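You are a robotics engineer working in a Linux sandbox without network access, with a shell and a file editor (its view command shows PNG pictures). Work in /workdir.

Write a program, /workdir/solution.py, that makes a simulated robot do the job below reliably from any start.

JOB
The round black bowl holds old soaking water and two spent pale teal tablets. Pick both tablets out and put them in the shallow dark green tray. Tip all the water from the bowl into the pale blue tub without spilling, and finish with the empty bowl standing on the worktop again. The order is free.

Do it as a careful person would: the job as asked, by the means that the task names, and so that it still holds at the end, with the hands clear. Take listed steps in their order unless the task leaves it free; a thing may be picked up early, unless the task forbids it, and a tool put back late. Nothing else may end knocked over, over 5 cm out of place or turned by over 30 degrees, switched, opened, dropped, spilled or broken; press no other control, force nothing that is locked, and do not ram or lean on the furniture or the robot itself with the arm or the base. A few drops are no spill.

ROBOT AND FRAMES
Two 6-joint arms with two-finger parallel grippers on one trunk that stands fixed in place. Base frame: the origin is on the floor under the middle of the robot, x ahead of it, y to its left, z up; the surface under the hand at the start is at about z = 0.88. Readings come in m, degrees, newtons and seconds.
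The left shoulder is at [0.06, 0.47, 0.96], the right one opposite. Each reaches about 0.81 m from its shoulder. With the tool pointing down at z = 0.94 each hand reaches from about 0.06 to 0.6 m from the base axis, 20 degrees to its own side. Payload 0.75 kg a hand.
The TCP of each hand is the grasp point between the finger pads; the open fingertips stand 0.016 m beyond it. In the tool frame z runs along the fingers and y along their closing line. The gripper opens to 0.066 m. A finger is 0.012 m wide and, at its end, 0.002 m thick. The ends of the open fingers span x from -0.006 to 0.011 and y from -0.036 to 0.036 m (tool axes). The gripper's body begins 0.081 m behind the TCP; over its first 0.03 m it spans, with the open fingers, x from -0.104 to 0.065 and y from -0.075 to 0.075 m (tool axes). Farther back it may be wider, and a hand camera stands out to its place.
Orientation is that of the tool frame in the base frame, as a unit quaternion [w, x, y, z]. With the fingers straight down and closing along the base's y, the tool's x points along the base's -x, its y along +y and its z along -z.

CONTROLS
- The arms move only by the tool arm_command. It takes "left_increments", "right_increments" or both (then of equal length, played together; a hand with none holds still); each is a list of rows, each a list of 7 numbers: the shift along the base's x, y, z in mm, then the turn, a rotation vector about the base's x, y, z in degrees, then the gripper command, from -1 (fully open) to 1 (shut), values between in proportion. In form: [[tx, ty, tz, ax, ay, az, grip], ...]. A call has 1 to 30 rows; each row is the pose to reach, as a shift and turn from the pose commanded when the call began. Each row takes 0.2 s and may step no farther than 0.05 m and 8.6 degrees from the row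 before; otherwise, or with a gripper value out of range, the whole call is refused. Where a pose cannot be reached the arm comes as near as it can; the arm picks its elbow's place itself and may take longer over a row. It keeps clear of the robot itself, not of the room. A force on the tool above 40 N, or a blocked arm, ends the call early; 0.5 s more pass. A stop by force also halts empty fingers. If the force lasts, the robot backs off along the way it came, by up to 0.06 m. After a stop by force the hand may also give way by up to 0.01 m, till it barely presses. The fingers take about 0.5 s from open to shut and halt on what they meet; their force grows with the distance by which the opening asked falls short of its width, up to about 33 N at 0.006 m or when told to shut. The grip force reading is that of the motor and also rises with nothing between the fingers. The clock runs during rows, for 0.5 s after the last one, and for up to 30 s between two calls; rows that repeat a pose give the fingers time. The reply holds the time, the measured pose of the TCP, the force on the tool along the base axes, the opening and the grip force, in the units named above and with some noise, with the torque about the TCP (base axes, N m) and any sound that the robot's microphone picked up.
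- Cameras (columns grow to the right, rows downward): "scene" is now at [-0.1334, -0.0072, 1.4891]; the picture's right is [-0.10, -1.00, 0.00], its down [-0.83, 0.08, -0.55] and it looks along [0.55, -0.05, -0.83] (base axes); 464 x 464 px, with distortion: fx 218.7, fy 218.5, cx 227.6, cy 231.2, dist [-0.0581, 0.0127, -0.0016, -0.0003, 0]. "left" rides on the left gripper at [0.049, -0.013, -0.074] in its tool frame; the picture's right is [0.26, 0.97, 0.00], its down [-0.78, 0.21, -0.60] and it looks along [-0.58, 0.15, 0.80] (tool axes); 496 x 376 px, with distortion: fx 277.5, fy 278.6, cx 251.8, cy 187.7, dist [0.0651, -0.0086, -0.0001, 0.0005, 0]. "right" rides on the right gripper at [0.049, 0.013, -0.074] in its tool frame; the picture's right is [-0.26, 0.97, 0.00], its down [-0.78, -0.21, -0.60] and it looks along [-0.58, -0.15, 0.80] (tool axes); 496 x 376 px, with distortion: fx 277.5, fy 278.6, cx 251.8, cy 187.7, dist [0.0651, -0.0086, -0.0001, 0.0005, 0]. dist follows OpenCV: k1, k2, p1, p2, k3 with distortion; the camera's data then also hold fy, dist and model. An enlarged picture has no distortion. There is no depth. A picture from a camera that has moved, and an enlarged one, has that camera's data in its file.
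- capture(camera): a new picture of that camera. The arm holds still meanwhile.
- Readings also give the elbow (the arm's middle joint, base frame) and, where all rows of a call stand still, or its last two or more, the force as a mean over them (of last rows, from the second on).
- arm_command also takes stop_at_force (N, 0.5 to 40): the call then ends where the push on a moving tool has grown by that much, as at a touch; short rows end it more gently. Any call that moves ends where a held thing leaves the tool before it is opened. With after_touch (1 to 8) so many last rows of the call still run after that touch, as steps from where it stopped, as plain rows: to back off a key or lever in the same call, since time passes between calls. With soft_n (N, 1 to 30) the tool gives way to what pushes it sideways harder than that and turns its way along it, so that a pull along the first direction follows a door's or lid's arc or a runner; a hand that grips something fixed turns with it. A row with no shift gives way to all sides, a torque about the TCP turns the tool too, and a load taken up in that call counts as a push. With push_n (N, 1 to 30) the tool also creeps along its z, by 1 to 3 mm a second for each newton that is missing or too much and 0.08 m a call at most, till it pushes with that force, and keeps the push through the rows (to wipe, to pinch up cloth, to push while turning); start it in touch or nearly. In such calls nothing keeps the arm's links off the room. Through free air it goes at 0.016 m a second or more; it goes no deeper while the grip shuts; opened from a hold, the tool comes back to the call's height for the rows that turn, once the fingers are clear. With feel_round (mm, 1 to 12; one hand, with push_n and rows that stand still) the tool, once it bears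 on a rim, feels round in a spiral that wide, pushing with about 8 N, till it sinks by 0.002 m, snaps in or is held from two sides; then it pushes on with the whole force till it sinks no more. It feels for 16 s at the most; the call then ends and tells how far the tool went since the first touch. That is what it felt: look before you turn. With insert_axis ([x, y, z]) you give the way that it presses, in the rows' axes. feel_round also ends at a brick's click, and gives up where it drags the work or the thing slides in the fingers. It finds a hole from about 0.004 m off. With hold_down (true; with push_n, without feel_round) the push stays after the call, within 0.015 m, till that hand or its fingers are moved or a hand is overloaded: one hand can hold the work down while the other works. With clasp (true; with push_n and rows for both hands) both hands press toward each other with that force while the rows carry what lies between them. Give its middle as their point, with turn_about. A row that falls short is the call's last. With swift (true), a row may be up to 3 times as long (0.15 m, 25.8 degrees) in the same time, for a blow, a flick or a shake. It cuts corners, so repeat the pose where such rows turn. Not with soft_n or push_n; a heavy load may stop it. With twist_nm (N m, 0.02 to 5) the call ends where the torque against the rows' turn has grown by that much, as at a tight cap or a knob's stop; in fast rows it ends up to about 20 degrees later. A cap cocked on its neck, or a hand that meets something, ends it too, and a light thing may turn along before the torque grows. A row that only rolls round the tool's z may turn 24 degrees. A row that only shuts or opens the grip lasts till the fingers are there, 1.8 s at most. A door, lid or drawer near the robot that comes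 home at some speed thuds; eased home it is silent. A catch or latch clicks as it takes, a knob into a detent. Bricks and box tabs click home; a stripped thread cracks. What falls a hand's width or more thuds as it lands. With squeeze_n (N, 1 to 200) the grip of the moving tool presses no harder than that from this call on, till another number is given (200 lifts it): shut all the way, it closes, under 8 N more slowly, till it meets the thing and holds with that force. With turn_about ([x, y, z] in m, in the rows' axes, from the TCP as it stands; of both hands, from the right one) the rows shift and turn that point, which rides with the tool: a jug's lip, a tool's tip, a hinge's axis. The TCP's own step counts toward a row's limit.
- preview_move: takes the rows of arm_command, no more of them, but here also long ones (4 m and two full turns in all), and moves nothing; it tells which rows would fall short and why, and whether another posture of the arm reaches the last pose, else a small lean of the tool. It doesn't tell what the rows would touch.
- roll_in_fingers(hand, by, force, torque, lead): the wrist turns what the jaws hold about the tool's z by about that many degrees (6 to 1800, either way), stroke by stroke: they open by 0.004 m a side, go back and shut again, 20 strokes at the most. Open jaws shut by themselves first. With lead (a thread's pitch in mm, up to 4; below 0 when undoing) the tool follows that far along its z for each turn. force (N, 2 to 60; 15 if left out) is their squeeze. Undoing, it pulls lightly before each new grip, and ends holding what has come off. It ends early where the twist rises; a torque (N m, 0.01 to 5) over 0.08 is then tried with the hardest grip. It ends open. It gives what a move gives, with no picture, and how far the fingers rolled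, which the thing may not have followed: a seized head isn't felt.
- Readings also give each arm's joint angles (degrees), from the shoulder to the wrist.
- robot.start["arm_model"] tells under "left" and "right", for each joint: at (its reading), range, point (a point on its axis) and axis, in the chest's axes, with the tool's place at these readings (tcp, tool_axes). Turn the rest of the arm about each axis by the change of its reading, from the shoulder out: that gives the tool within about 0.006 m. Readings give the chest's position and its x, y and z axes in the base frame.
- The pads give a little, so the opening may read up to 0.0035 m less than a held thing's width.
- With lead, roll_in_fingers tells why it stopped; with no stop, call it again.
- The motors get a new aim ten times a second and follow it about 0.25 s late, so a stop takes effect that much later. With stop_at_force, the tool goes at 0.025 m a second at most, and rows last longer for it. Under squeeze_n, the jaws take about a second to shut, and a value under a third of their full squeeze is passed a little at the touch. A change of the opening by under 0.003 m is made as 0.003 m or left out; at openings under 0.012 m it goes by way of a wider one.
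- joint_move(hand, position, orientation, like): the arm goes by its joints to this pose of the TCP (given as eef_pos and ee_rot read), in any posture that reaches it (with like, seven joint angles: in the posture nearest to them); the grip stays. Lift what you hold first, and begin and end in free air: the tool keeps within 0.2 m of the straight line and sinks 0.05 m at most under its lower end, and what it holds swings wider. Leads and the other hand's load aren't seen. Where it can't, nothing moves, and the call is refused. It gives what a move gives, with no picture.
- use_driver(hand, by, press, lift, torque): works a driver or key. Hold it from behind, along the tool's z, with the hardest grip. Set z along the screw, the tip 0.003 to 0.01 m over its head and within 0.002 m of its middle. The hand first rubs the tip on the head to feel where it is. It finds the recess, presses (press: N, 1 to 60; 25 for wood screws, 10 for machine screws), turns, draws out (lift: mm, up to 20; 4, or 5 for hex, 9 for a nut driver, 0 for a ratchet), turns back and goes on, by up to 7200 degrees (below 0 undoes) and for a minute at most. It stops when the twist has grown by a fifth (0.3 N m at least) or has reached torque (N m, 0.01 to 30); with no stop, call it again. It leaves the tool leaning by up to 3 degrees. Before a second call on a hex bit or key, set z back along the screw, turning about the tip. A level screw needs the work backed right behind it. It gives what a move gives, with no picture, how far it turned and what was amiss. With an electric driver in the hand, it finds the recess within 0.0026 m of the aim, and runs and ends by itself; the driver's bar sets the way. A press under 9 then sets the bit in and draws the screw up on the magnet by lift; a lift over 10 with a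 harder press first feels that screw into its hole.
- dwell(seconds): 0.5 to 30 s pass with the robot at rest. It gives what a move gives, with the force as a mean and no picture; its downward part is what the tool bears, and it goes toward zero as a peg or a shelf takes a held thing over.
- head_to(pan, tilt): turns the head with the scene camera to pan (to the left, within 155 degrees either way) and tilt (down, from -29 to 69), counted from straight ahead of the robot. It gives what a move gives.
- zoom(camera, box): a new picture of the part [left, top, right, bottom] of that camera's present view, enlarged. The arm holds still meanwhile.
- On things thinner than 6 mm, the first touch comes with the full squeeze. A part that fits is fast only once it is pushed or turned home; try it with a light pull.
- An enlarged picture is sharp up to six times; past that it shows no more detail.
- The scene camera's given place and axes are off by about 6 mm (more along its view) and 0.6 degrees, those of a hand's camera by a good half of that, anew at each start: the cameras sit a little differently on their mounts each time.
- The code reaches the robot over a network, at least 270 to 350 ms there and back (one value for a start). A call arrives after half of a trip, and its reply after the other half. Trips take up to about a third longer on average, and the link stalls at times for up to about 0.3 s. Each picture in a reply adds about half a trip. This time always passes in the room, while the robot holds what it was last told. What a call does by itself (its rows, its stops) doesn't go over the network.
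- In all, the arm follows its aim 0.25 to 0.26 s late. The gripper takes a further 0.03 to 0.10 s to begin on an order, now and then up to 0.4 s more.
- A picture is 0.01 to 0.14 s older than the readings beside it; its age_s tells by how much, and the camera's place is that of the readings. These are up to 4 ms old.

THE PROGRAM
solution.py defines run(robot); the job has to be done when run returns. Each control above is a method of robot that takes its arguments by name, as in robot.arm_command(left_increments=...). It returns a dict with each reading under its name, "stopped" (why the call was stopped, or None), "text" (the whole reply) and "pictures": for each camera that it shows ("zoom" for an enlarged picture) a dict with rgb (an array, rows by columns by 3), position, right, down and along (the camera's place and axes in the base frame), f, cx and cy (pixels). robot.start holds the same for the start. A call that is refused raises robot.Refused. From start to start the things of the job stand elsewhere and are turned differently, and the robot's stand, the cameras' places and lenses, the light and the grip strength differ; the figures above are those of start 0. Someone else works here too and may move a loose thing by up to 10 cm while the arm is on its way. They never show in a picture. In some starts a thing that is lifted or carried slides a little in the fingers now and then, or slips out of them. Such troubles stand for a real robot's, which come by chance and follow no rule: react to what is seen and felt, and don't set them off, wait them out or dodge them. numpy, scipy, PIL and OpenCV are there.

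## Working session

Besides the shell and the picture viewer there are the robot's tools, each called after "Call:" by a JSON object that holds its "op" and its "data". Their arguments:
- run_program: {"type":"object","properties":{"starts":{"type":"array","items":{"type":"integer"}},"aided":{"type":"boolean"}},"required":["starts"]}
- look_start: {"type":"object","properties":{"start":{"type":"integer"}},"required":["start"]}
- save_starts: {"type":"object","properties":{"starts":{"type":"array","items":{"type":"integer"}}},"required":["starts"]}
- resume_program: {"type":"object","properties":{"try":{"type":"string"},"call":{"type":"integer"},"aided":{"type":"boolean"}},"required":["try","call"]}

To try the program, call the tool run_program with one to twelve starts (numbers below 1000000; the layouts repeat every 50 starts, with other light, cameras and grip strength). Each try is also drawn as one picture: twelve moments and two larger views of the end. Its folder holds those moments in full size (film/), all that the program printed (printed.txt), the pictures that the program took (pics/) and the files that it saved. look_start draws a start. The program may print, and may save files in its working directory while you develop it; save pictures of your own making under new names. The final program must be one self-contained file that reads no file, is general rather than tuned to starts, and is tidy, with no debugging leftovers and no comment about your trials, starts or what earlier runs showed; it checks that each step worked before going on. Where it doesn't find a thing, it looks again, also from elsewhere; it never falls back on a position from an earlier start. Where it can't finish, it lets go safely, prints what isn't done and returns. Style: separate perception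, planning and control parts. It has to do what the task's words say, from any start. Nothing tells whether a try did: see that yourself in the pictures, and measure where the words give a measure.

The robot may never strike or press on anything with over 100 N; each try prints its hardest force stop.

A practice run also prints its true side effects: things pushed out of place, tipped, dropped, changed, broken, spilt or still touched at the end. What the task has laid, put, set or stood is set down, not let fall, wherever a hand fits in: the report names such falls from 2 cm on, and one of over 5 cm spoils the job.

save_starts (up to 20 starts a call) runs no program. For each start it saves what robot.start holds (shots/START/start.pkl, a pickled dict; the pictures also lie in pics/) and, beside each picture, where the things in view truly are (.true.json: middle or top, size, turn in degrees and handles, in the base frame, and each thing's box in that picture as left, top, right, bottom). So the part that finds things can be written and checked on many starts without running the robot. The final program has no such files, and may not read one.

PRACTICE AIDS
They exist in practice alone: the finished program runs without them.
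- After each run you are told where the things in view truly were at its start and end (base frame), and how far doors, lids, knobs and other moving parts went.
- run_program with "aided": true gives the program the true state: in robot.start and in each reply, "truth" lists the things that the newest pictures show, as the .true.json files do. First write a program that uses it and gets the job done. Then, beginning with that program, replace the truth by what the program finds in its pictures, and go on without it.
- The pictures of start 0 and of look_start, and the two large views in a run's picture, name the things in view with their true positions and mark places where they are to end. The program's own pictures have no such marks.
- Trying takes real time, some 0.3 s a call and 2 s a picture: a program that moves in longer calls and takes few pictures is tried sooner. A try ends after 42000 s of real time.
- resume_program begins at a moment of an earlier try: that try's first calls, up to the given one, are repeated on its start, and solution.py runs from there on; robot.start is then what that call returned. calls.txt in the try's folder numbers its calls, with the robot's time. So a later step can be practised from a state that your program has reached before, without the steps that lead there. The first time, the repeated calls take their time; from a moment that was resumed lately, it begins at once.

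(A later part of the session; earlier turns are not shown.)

View /workdir/runs/037_start22/film.png

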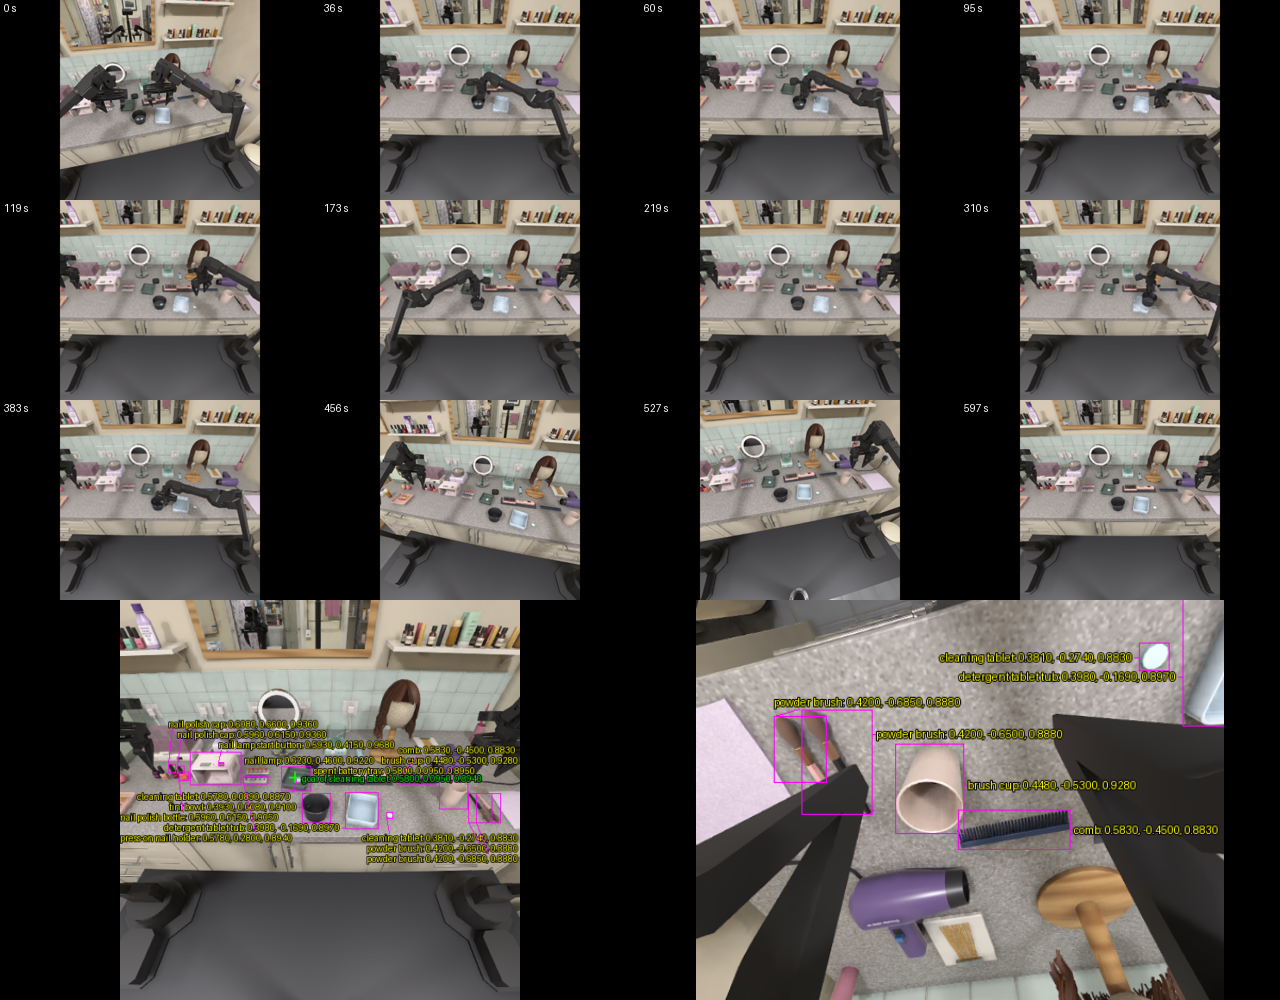

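```bash
cd /workdir/dev; wc -l p*.py; cat p0_head.py
```

```text
  112 p0_head.py
  443 p1_perception.py
  425 p2_planning.py
  631 p3_control.py
   10 pics.py
   21 ps.py
 1642 total
"""Move two tablets from a bowl of water to a tray, empty the bowl into a tub, and stand it back.

Perception: the scene camera maps the worktop. A hand camera matches the worktop's speckle against
that map, which tells where the hand truly is; things are found by fitting their outlines.
Planning: grasps and the pour are chosen among candidates by reach and clearance.
Control: moves are closed on the readings, and every step is checked before the next one.
"""
import contextlib
import copy
import functools
import itertools
from dataclasses import dataclass

import cv2
import numpy as np
from scipy import ndimage
from scipy.optimize import least_squares
from scipy.spatial.transform import Rotation

# Sizes are in metres and angles in degrees.
WORKTOP = 0.88
FLOOR = 0.005                       # thickness of a vessel's floor
BOWL_RADIUS, BOWL_FOOT_RADIUS, BOWL_HEIGHT, WALL = 0.0515, 0.0425, 0.061, 0.002
TABLET_RADIUS, TABLET_HEIGHT = 0.012, 0.007
BOX_SIZES = {"tray": (0.11, 0.12, 0.03), "tub": (0.14, 0.11, 0.035)}
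FULL_GAP = 0.066
TIP = np.array([0.0036, 0.0, 0.016])   # middle of the fingertips in the tool frame
AHEAD, LEFT, UP = np.eye(3)
HANDS, VESSELS = ("left", "right"), ("bowl", "tray", "tub")


class Trouble(Exception):
    """A step did not work."""


def unit(v):
    return v / np.maximum(np.linalg.norm(v, axis=-1, keepdims=True), 1e-9)


def heading(angle):
    angle = np.radians(angle)
    return np.stack([np.cos(angle), np.sin(angle), np.zeros_like(angle)], -1)


def bearing(v):
    return np.degrees(np.arctan2(v[..., 1], v[..., 0]))


def wrap(angle):
    return (angle + 180) % 360 - 180


def turn(axis, angle):
    """Rotation matrices about an axis; axis and angle may be arrays."""
    vectors = np.radians(angle)[..., None] * np.asarray(axis, float)
    return Rotation.from_rotvec(vectors.reshape(-1, 3)).as_matrix().reshape(*vectors.shape, 3)


def turn_between(start, end):
    """Rotation vector, in degrees, that takes one orientation to another."""
    return Rotation.from_matrix(end @ start.T).as_rotvec(degrees=True)


def combinations(*choices):
    """One flat array per list of choices, which together run through all combinations."""
    return [values.ravel() for values in np.meshgrid(*choices, indexing="ij")]


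@dataclass
class Pose:
    """A position with axes, or a whole array of them."""
    position: np.ndarray
    axes: np.ndarray

    def __matmul__(self, other):
        return Pose(self.position + (self.axes @ other.position[..., None])[..., 0], self.axes @ other.axes)

    def __getitem__(self, index):
        return Pose(self.position[index], self.axes[index])

    def apply(self, points):
        origin = self.position if self.position.ndim == 1 else self.position[..., None, :]
        return points @ np.swapaxes(self.axes, -1, -2) + origin

    def inverse(self):
        back = np.swapaxes(self.axes, -1, -2)
        return Pose(-(back @ self.position[..., None])[..., 0], back)

    def moved(self, shift=(0, 0, 0), rotation=(0, 0, 0)):
        return Pose(self.position + shift, turn(rotation, 1) @ self.axes)

    def backed(self, distance):
        return Pose(self.position - distance * self.axes[..., 2], self.axes)


def tip_pose(tip, axes):
    """Tool pose that has the fingertips at a point."""
    return Pose(tip - axes @ TIP, axes)


def read_pose(reply, hand):
    w, x, y, z = reply[hand + "_ee_rot"]
    return Pose(np.array(reply[hand + "_eef_pos"]), Rotation.from_quat([x, y, z, w]).as_matrix())


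def finger_points(gap, side, lengths):
    """Corners of one wedge-shaped finger's cross-sections at these distances from its tip."""
    return np.array([[x, side * (gap / 2 + depth), TIP[2] - s] for s in lengths
                     for x in (TIP[0] - 0.005 - 0.334 * s, TIP[0] + 0.005 + 0.211 * s)
                     for depth in (0.086 * s, 0.0017 + 0.402 * s)])
```

```bash
cd /workdir/dev; cat p2_planning.py
```

```text
# ------------------------------------------------------------------------------------ planning

SHOULDERS = {"left": np.array([0.06, 0.47, 0.96]), "right": np.array([0.06, -0.47, 0.96])}
UPPER_ARM, FOREARM, HAND_LENGTH, STRETCH = 0.306, 0.3, 0.2, 0.588
DOWN = np.diag([-1.0, 1.0, -1.0])
TABLET_GAP, RIM_GAP = 0.032, 0.026      # how wide the fingers open for a grasp
PINCH_DEPTH = 0.036                     # how far the fingertips reach below the bowl's rim at most
RIM_LEVEL = WORKTOP + BOWL_HEIGHT
CARRY_LEVEL = WORKTOP + 0.075           # the underside of a carried bowl passes over tray and tub
SKIM_LEVEL = WORKTOP + 0.04             # a tablet is carried low, so that it has not far to fall
TAPER = np.degrees(np.arctan2(BOWL_RADIUS - BOWL_FOOT_RADIUS, BOWL_HEIGHT))
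TILTS = np.arange(0.0, 115.0, 3.0)
READY = 10                              # index of a tilt at which no water runs yet
FLOWING = (TILTS > 55) & (TILTS < 90)
LIP = np.array([BOWL_RADIUS, 0, BOWL_HEIGHT])
BOWL_SKIN = np.linspace(*np.split(SHAPES["bowl"], 2), 5).reshape(-1, 3)
HAND_BODY = np.vstack([np.stack(combinations(*block), -1) for block in (
    ((-0.03, 0.03), (-0.08, -0.04, 0, 0.04, 0.08), (-0.081, -0.115)),       # rail
    ((0.067,), (-0.026, 0, 0.026), (-0.079, -0.105)),                       # camera
    ((-0.11, -0.07), (-0.03, 0.03), (-0.1, -0.17)),                         # bracket
    ((-0.04, 0.04), (-0.04, 0.04), (-0.15, -0.2, -0.24)))])                 # wrist


def tool_axes(yaw, lean=0.0, bank=0.0):
    """Fingers that close across the heading yaw, tipped from straight down towards it by lean."""
    return turn(UP, yaw) @ turn(LEFT, -np.asarray(lean)) @ turn(AHEAD, bank) @ DOWN


def lean_of(pose):
    return np.degrees(np.arcsin(-pose.axes[2, 0]))


def both_fingers(gap, spacing):
    return np.vstack([finger_points(gap, side, np.arange(0, 0.08, spacing)) for side in (-1, 1)])


def swing(start, end):
    """Rotation vector, in degrees, of the shortest turn from one direction to another."""
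    return unit(np.cross(start, end)) * np.degrees(np.arccos(np.clip(start @ end, -1, 1)))


def glide(start, end, step, step_angle):
    """Poses from start to end in even steps."""
    shift, rotation = end.position - start.position, turn_between(start.axes, end.axes)
    count = np.ceil(max(np.linalg.norm(shift) / step, np.linalg.norm(rotation) / step_angle, 1))
    return [start.moved(share * shift, share * rotation) for share in np.arange(1, count + 1) / count]


def cheapest_path(cost, start):
    """Cells of a table of costs, whose columns wrap round, from a column of the first row to the last row's first."""
    moves = np.array([(1, 0), (1, 1), (1, -1), (0, 1), (0, -1)])
    to_go = np.full((len(cost) + 1, cost.shape[1]), np.inf)
    to_go[-2, 0] = 0
    for _ in range(sum(cost.shape)):
        options = np.array([np.roll(to_go, -move, (0, 1))[:-1] + np.hypot(*move) * cost for move in moves])
        to_go[:-1] = np.minimum(to_go[:-1], options.min(0))
    cells = [(0, start)]
    while to_go[cells[-1]] > 0:
        cells.append(tuple((cells[-1] + moves[options[:, cells[-1][0], cells[-1][1]].argmin()]) % to_go.shape))
    return tuple(np.transpose(cells))


class Reach:
    """What an arm can reach, reckoned from its build."""

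    def __init__(self, hand):
        self.shoulder = SHOULDERS[hand]

    def span(self, poses):
        """The wrist's place, counted from the shoulder."""
        return poses.position - HAND_LENGTH * poses.axes[..., 2] - self.shoulder

    def elbow(self, span):
        """The elbow's place, counted from the shoulder."""
        length = np.linalg.norm(span, axis=-1, keepdims=True)
        along = (length ** 2 + UPPER_ARM ** 2 - FOREARM ** 2) / (2 * length)
        upward = np.cross(unit(span), unit(np.cross(UP, span)))
        return unit(span) * along + upward * np.sqrt(np.maximum(UPPER_ARM ** 2 - along ** 2, 0))

    def forearm(self, poses):
        """Points along the middle of the forearm."""
        span = self.span(poses)
        return self.shoulder + np.linspace(self.elbow(span), span, 8, axis=-2)

    def joint_axes(self, poses):
        """The axes about which shoulder and elbow bend, the forearm swivels and the wrist bends."""
        span = self.span(poses)
        forearm = unit(span - self.elbow(span))
        return unit(np.cross(UP, span)), forearm, unit(np.cross(forearm, poses.axes[..., 2]))

    def margin(self, poses):
        """How far, roughly in metres, the arm stays from its limits and from a straight wrist."""
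        def angle(sine, cosine):
            return np.degrees(np.arctan2(sine.sum(-1), cosine.sum(-1)))

        x, y, z = np.moveaxis(poses.axes, -1, 0)
        span, (side, forearm, hinge) = self.span(poses), self.joint_axes(poses)
        length, bend = np.linalg.norm(span, axis=-1), angle(np.cross(forearm, z) * hinge, forearm * z)
        swivel, roll = angle(z * side, z * np.cross(side, forearm)), angle(-x * hinge, y * hinge)
        degrees = np.min([bend - 20, 120 - bend, 150 - np.abs(swivel), 166 - np.abs(roll)], 0)
        return np.min([STRETCH - length, length - 0.2, self.elbow(span)[..., 2] - 0.06, 0.002 * degrees], 0)

    def pulled_in(self, poses, stretch=STRETCH + 0.001):
        """Poses, drawn level towards the shoulder where they would stretch the arm too far."""
        span = self.span(poses)
        level = span * [1, 1, 0]
        excess = np.linalg.norm(level, axis=-1) - np.sqrt(stretch ** 2 - span[..., 2] ** 2)
        return poses.moved(-unit(level) * np.maximum(excess, 0)[..., None])

    def route(self, start, end, step, pivot=TIP, lift=None):
        """Poses by which a pivot in the tool frame goes straight from start to end, raised by lift(poses).

        The hand turns about the vertical when, and whichever way round, its joints allow.
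        """
        def values(pose):
            yaw = bearing(turn(swing(pose.axes[:, 2], -UP), 1) @ -pose.axes[:, 0])
            return yaw, np.r_[pose.apply(pivot), turn_between(DOWN, turn(UP, -yaw) @ pose.axes)]

        (first_yaw, first), (last_yaw, last) = values(start), values(end)
        count = max(np.linalg.norm((last - first)[:3]) / step, np.linalg.norm((last - first)[3:]) / 3)
        blend = np.linspace(first, last, int(count) + 2)[:, None]
        axes = turn(UP, last_yaw + np.arange(0, 360, 4)) @ turn(blend[..., 3:], 1) @ DOWN
        poses = Pose(blend[..., :3] - axes @ pivot, axes)
        height = lift(poses) if lift else np.zeros(axes.shape[:2])
        poses = self.pulled_in(poses.moved(height[..., None] * UP))
        cost = 1 + 30 * height + np.exp(np.minimum(-self.margin(poses) / 0.0025, 12))
        return poses[cheapest_path(cost, round((first_yaw - last_yaw) / 4) % 90)]


class Calibration:
    """The error of an arm's readings: offsets of its six joints and of the map, fitted to its camera's looks."""

    LIKELY_OFFSETS = np.array([2, 2, 2, 5, 3, 4, 0.01, 0.01, 0.003])
    NOISE = np.array([0.002, 0.002, 0.002, 0.4, 0.4, 0.4])

    def __init__(self, hand):
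        self.reach, self.looks = Reach(hand), []
        self.offsets, self.unexplained = np.zeros(9), np.zeros(6)

    def effects(self, reading):
        """How each offset shifts and turns the tool."""
        span, (side, forearm, hinge) = self.reach.span(reading), self.reach.joint_axes(reading)
        axes = np.array([UP, side, side, forearm, hinge, reading.axes[:, 2]])
        joints = self.reach.shoulder + np.array([0 * span, 0 * span, self.reach.elbow(span), span, span, span])
        return np.c_[np.c_[np.radians(np.cross(axes, reading.position - joints)), axes].T, np.eye(6, 3)]

    def learn(self, reading, camera, mount):
        self.looks.append((reading, camera))
        pairs = [(read, seen @ mount.inverse()) for read, seen in self.looks]
        errors = [np.r_[true.position - read.position, turn_between(read.axes, true.axes)] for read, true in pairs]
        design = np.vstack([self.effects(read) / self.NOISE[:, None] for read, _ in pairs])
        self.offsets = np.linalg.solve(design.T @ design + np.diag(self.LIKELY_OFFSETS ** -2),
                                       design.T @ (errors / self.NOISE).ravel())
        self.unexplained = errors[-1] - self.effects(reading) @ self.offsets

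    def error(self, reading):
        return (self.effects(reading) @ self.offsets + self.unexplained).reshape(2, 3)

    def true(self, reading):
        return reading.moved(*self.error(reading))

    def as_read(self, pose):
        reading = pose
        for _ in range(3):
            reading = pose.moved(*-self.error(reading))
        return reading


class Scene:
    """Where the things stand, and the room that they leave for a hand."""

    def __init__(self, vessels, worktop):
        self.vessels, self.worktop, self.tablets, self.accounted = vessels, worktop, [], []
        self.account_for(vessels.values())

    def account_for(self, things):
        """Leaves some things that stand on the map out of the clutter."""
        self.accounted += things
        self.free = self.worktop.free(self.accounted)
        self.clutter = self.worktop.clutter_heights(self.free)

    def holder(self, point):
        """The name of the vessel that a point lies in or over, if any."""
        return next((name for name, vessel in self.vessels.items() if vessel.outside_by(point) < -0.005), None)

    def tablets_in(self, name):
        return [tablet for tablet in self.tablets if self.holder(tablet.foot) == name]

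    def note_tablets(self, name, found):
        """Takes over the tablets found in a vessel; those known there that were not seen keep their places."""
        unseen = self.tablets_in(name)
        for tablet in found[:len(unseen)]:
            unseen.remove(min(unseen, key=lambda known: known.distance(tablet.foot)))
        self.tablets = [tablet for tablet in self.tablets if self.holder(tablet.foot) != name] + found + unseen
        if name is None:
            self.account_for(found)

    def update(self, vessel):
        """Notes a vessel's new place, to which its tablets go along; tells how far it has moved."""
        shift = vessel.foot - self.vessels[vessel.name].foot
        for tablet in self.tablets_in(vessel.name):
            tablet.foot = tablet.foot + shift
        self.vessels[vessel.name] = vessel
        return np.linalg.norm(shift)

    def clearance(self, points, within=None, ignoring=()):
        """The least gap between each set of points and the things, from inside the vessel named within."""
        height, clutter = points[..., 2] - WORKTOP, COARSE.lookup(self.clutter, points)
        gaps = np.where(clutter > 0, height - clutter, 1.0)
        for name, vessel in self.vessels.items():
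            if name not in ignoring:
                over, beside = height - vessel.height, vessel.outside_by(points)
                if name == within:
                    beside = -beside - 2 * WALL + np.minimum(over, 0) * np.tan(np.radians(TAPER))
                gaps = np.minimum(gaps, np.maximum(beside, over))
        return gaps.min(-1)

    def lift_over(self, points, gap=0.012):
        """How far each set of points has to rise to pass over the things."""
        clutter = COARSE.lookup(self.clutter, points)
        heights = [vessel.height + gap - 2 * np.maximum(vessel.outside_by(points) - gap, 0)
                   for vessel in self.vessels.values()]
        return np.maximum((WORKTOP + np.max([clutter, *heights], 0) - points[..., 2]).max(-1), 0)

    def body_clearance(self, poses, ignoring=()):
        points = poses.apply(HAND_BODY)
        return np.minimum(self.clearance(points, ignoring=ignoring), points[..., 2].min(-1) - WORKTOP)

    def tablet_clearance(self, points, but=None):
        gaps = [np.maximum(tablet.outside_by(points), points[..., 2] - tablet.foot[2] - TABLET_HEIGHT).min(-1)
                for tablet in self.tablets if tablet is not but]
        return np.min([np.ones(points.shape[:-2])] + gaps, 0)

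    def hidden_share(self, name, points):
        """How much of a vessel's rim each set of points, taken as balls, hides from the scene camera."""
        rim = self.worktop.covered(self.vessels[name].points[-24::2])
        gaps = np.linalg.norm(self.worktop.covered(points)[..., None, :] - rim, axis=-1)
        return (gaps.min(-2) < 0.04).mean(-1)

    def free_spots(self, radius, ignoring=()):
        """Spots of the worktop that are bare for a radius around."""
        spots = COARSE.at(WORKTOP)[ndimage.distance_transform_edt(self.free) * COARSE.step > radius + 0.012]
        gaps = [vessel.outside_by(spots) for name, vessel in self.vessels.items() if name not in ignoring]
        return spots[np.min(gaps + [tablet.outside_by(spots) - 0.03 for tablet in self.tablets_in(None)], 0) > radius]


@dataclass
class Choice:
    """The best of some candidate poses, if there is any."""
    pose: Pose = None
    score: float = -np.inf

    @classmethod
    def among(cls, poses, scores, allowed):
        if not np.any(allowed):
            return cls()
        index = np.argmax(np.where(allowed, scores, -np.inf))
        return cls(poses[index], scores[index])


def tips_at(poses, level):
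    """The poses straight along the fingers at which their tips are at a level."""
    return poses.backed(((level - (poses.position + poses.axes @ TIP)[..., 2]) / -poses.axes[..., 2, 2])[..., None])


def plan_look(reach, mount, target, distance, near=None):
    """A pose from which the hand camera looks down at a target, optionally with axes near given ones."""
    yaw, lean = combinations(np.arange(-160, 161, 10), np.arange(-20, 56, 5))
    axes = tool_axes(bearing(target - reach.shoulder) + yaw, lean)
    sight = unit(TIP + [0, 0, 0.045] - mount.position)
    poses = Pose(target - axes @ (mount.position + distance * sight), axes)
    lowest = poses.apply(both_fingers(FULL_GAP, 0.07))[..., 2].min(-1)
    poses = poses.moved(np.maximum(RIM_LEVEL + 0.035 - lowest, 0)[..., None] * UP)
    cost = np.abs(lean + 10) + 0.1 * np.abs(yaw)
    if near is not None:
        cost = Rotation.from_matrix(axes @ near.T).magnitude() + np.radians(1.2 * np.maximum(lean, 0))
    return Choice.among(poses, -cost, reach.margin(poses) > 0.005)


def plan_pick(scene, reach, tablet, near=None):
    """A grasp of a tablet whose fingers fit past the walls around it, optionally with axes near given ones."""
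    if near is None:
        axes = tool_axes(*combinations(np.arange(0, 360, 10), np.arange(-28, 41, 4), np.arange(-8, 9, 4)))
    else:
        axes = turn(np.stack(combinations(*[np.arange(-6, 7, 2)] * 2, np.arange(-12, 13, 4)), -1), 1) @ near
    grasps = tip_pose(tablet.foot + 0.002 * (UP + axes[..., 2]), axes)
    margin = np.minimum(reach.margin(grasps), reach.margin(tips_at(grasps, RIM_LEVEL + 0.012)))
    grasps, margin = grasps[margin > 0], margin[margin > 0]
    points = grasps.apply(both_fingers(TABLET_GAP, 0.005))
    room = np.min([scene.clearance(points, scene.holder(tablet.foot)), scene.tablet_clearance(points, but=tablet),
                   scene.body_clearance(grasps) - 0.01], 0)
    bank, slant, facing_robot = np.abs(grasps.axes[:, 2, 1]), 1 + grasps.axes[:, 2, 2], grasps.axes[:, 0, 0]
    scores = (np.minimum(room, 0.008) + 0.08 * np.minimum(margin, 0.03)
              - 0.02 * bank - 0.01 * slant - 0.001 * np.maximum(facing_robot, 0))
    return Choice.among(grasps, scores, room > (-0.001 if near is None else -0.003))


def holding_points(spacing):
    """Points of a held tablet and of the fingers on it."""
    return np.r_[both_fingers(TABLET_GAP + 0.004, spacing), ring(TABLET_RADIUS, TIP[2], 8)]


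def plan_place(scene, reach, spots, grasp):
    """Where, among spots in order of preference, and how the tablet taken with a grasp is let go."""
    index, yaw, lean = combinations(np.arange(len(spots)), np.arange(0, 360, 15), np.arange(-15, 51, 5))
    tipping, turning = np.abs(lean - lean_of(grasp)), np.abs(wrap(yaw - bearing(-grasp.axes[:, 0])))
    poses = tip_pose(spots[index] + np.outer(0.003 + 0.008 * np.sin(np.radians(tipping)), UP), tool_axes(yaw, lean))
    margin = np.minimum(reach.margin(poses), reach.margin(poses.moved(0.05 * UP)))
    cost = 0.000002 * tipping ** 2 + 0.00002 * turning + 0.002 * index / len(spots)
    poses, cost, margin = (values[margin > 0] for values in (poses, cost, margin))
    points = poses.apply(holding_points(0.01))
    room = np.min([scene.clearance(points, scene.holder(spots[0])), scene.tablet_clearance(points) + 0.006,
                   scene.body_clearance(poses)], 0)
    return Choice.among(poses, np.minimum(room, 0.018) + 0.2 * np.minimum(margin, 0.025) - cost, room > -0.03)


def tablet_route(scene, reach, start, end):
    """Poses by which a held tablet skims over the things to above a pose."""
    points = np.r_[holding_points(0.015), HAND_BODY]
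    start, end = [pose.moved((SKIM_LEVEL - pose.apply(TIP)[2]) * UP) for pose in (start, end)]
    return reach.route(start, end, 0.008, lift=lambda poses: scene.lift_over(poses.apply(points)))


def tray_spots(scene):
    """Spots on the tray's floor that are clear of the tablets there, from the middle outward."""
    offsets = np.stack(combinations(*[np.arange(-0.028, 0.029, 0.007)] * 2, [FLOOR]), -1)
    spots = scene.vessels["tray"].pose.apply(offsets[np.argsort(np.linalg.norm(offsets, axis=1))])
    gaps = np.min([np.ones(len(spots))] + [tablet.distance(spots) for tablet in scene.tablets_in("tray")], 0)
    return spots[gaps >= min(0.034, gaps.max())]


def pinch(side, lean):
    """The tool's pose, in the bowl's frame, for a pinch of the rim at bearing 0.

    side is 1 or -1 for the two ways round; lean tips the fingers along the rim, which then fit less deep.
    """
    axes = turn(LEFT, TAPER) @ tool_axes(-90.0 * side, lean)
    half_depth = 0.5 * np.interp(abs(lean), [10, 30], [PINCH_DEPTH, 0.75 * PINCH_DEPTH])
    middle = np.array([BOWL_RADIUS - 1.5 * WALL - half_depth * np.tan(np.radians(TAPER)), 0, BOWL_HEIGHT - half_depth])
    return tip_pose(middle + axes[:, 2] * half_depth / -axes[2, 2], axes)


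def plan_standing(scene, reach, hold, spots, cost=0.0, towards=0.0, turns=np.arange(-180, 180, 10)):
    """The pose of the bowl, standing on one of some spots, in which a hand with a hold has most room.

    Its bearing differs from towards by one of some turns, and rather by a small one.
    """
    index, angle = combinations(np.arange(len(spots)), turns)
    bowls = Pose(spots[index], turn(UP, towards + angle))
    tools = bowls @ hold
    margin = np.minimum(reach.margin(tools), reach.margin(tools.moved((PINCH_DEPTH + 0.012) * UP)))
    room = np.minimum(scene.body_clearance(tools, ["bowl"]),
                      scene.clearance(tools.apply(both_fingers(RIM_GAP, 0.02)), ignoring=["bowl"]) + 0.01)
    cost = np.broadcast_to(cost, len(spots))[index] + 0.00005 * np.abs(angle)
    scores = np.minimum(room, 0.025) + np.minimum(margin, 0.025) - cost
    return Choice.among(bowls, scores, (room > 0.014) & (margin > 0))


def bowl_route(reach, hold, start, end):
    """Tool poses by which the bowl goes upright, at carrying height, from above one pose to above another."""
    start, end = [bowl.moved((CARRY_LEVEL - bowl.position[2]) * UP) @ hold for bowl in (start, end)]
    return reach.route(start, end, 0.012, pivot=hold.inverse().position)


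def carrying_margin(reach, hold, start, end):
    return reach.margin(bowl_route(reach, hold, start, end)).min()


@functools.cache
def tipping_paths():
    """For each way to pour, the bowl's poses in the tub's frame as it tips with its lip as low as fits."""
    tub, towards = Thing("tub", np.zeros(3)), np.arange(0, 360, 15)[:, None, None]
    axes = turn(UP, towards) @ turn(LEFT, TILTS)
    spouts = np.arange(0, 0.041, 0.004)[:, None, None] * heading(towards)
    positions = spouts - axes @ LIP
    points = Pose(positions, axes).apply(BOWL_SKIN)
    dip = np.clip(2 * (-tub.outside_by(points) - 0.012), 0, tub.height - FLOOR) * (TILTS > TILTS[READY])[:, None]
    heights = (tub.height + 0.012 + 0.012 * (TILTS <= TILTS[READY])[:, None] - dip - points[..., 2]).max(-1)
    heights = np.maximum(heights, tub.height - 0.01)
    cost = heights[..., FLOWING].mean(-1) + (tub.outside_by(spouts[:, :, 0]) > -0.042)
    best = np.arange(len(cost)), cost.argmin(1)
    return Pose(positions[best] + heights[best][..., None] * UP, axes[:, 0])


def tipped_tools(reach, hold, bowls, tilts):
    """Tool poses for a tipped bowl. While it is nearly upright it keeps near the shoulder, which eases the wrist."""
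    return reach.pulled_in(bowls @ hold, np.interp(tilts, TILTS[[0, READY - 1, READY]], [0.52, 0.575, 1.0]))


def plan_pour(scene, reach, hold, towards=None):
    """The bowl's poses as it tips over the tub, with its lip low and the tub in the scene camera's sight.

    If the bowl has a bearing already, given as towards, pours that start near it are preferred.
    """
    paths = scene.vessels["tub"].pose @ tipping_paths()
    index, lip = combinations(np.arange(len(paths.position)), np.arange(75, 286, 15))
    bowls = Pose(paths.position[index], paths.axes[index] @ turn(UP, -lip[:, None]))
    bowls = tipped_tools(reach, hold, bowls, TILTS) @ hold.inverse()
    within_reach = reach.margin(bowls @ hold).min(-1) > 0
    bowls, lips = bowls[within_reach], paths.apply(LIP[None])[index[within_reach], :, 0]
    hand = (bowls @ hold).apply(np.r_[HAND_BODY, both_fingers(0, 0.035)])
    room = np.min([scene.clearance(hand, ignoring=["bowl"]), hand[..., 2].min(-1) - WORKTOP - 0.005,
                   scene.clearance(bowls.apply(SHAPES["bowl"][::4]), ignoring=["bowl", "tub"]) + 0.015], 0)
    extra = np.maximum(0.024 - room, 0)
    bowls = bowls.moved(extra[..., None] * UP)
    margin = reach.margin(bowls @ hold).min(-1)
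    fall = (lips[..., 2] + extra)[:, FLOWING].mean(-1) - WORKTOP - FLOOR
    ready = bowls[:, READY]
    in_front = [ready.apply(0.6 * SHAPES["bowl"][::8]), (ready @ hold).apply(HAND_BODY), reach.forearm(ready @ hold)]
    hidden = scene.hidden_share("tub", np.hstack(in_front))
    turning = 0 if towards is None else np.abs(wrap(bearing(bowls.axes[:, 0, :, 0]) - towards))
    scores = np.minimum(margin, 0.03) - 3 * fall - 0.3 * extra.max(-1) - 0.06 * hidden ** 2 - 0.00003 * turning
    return Choice.among(bowls, scores, (margin > 0) & (fall < 0.05))


def righting_route(reach, hold, bowl):
    """Tool poses by which a tipped bowl comes upright about the lowest point of its rim, at carrying height."""
    rim = ring(BOWL_RADIUS, BOWL_HEIGHT)
    lip, back, shares = rim[bowl.apply(rim)[:, 2].argmin()], swing(bowl.axes[:, 2], UP), np.linspace(0.1, 1, 10)
    axes = turn(back, shares) @ bowl.axes
    bowls = Pose(bowl.apply(lip) - axes @ lip, axes)
    bowls = bowls.moved(np.maximum(CARRY_LEVEL - bowls.apply(SHAPES["bowl"])[..., 2].min(-1), 0)[:, None] * UP)
    return tipped_tools(reach, hold, bowls, np.linalg.norm(back) * (1 - shares))
```

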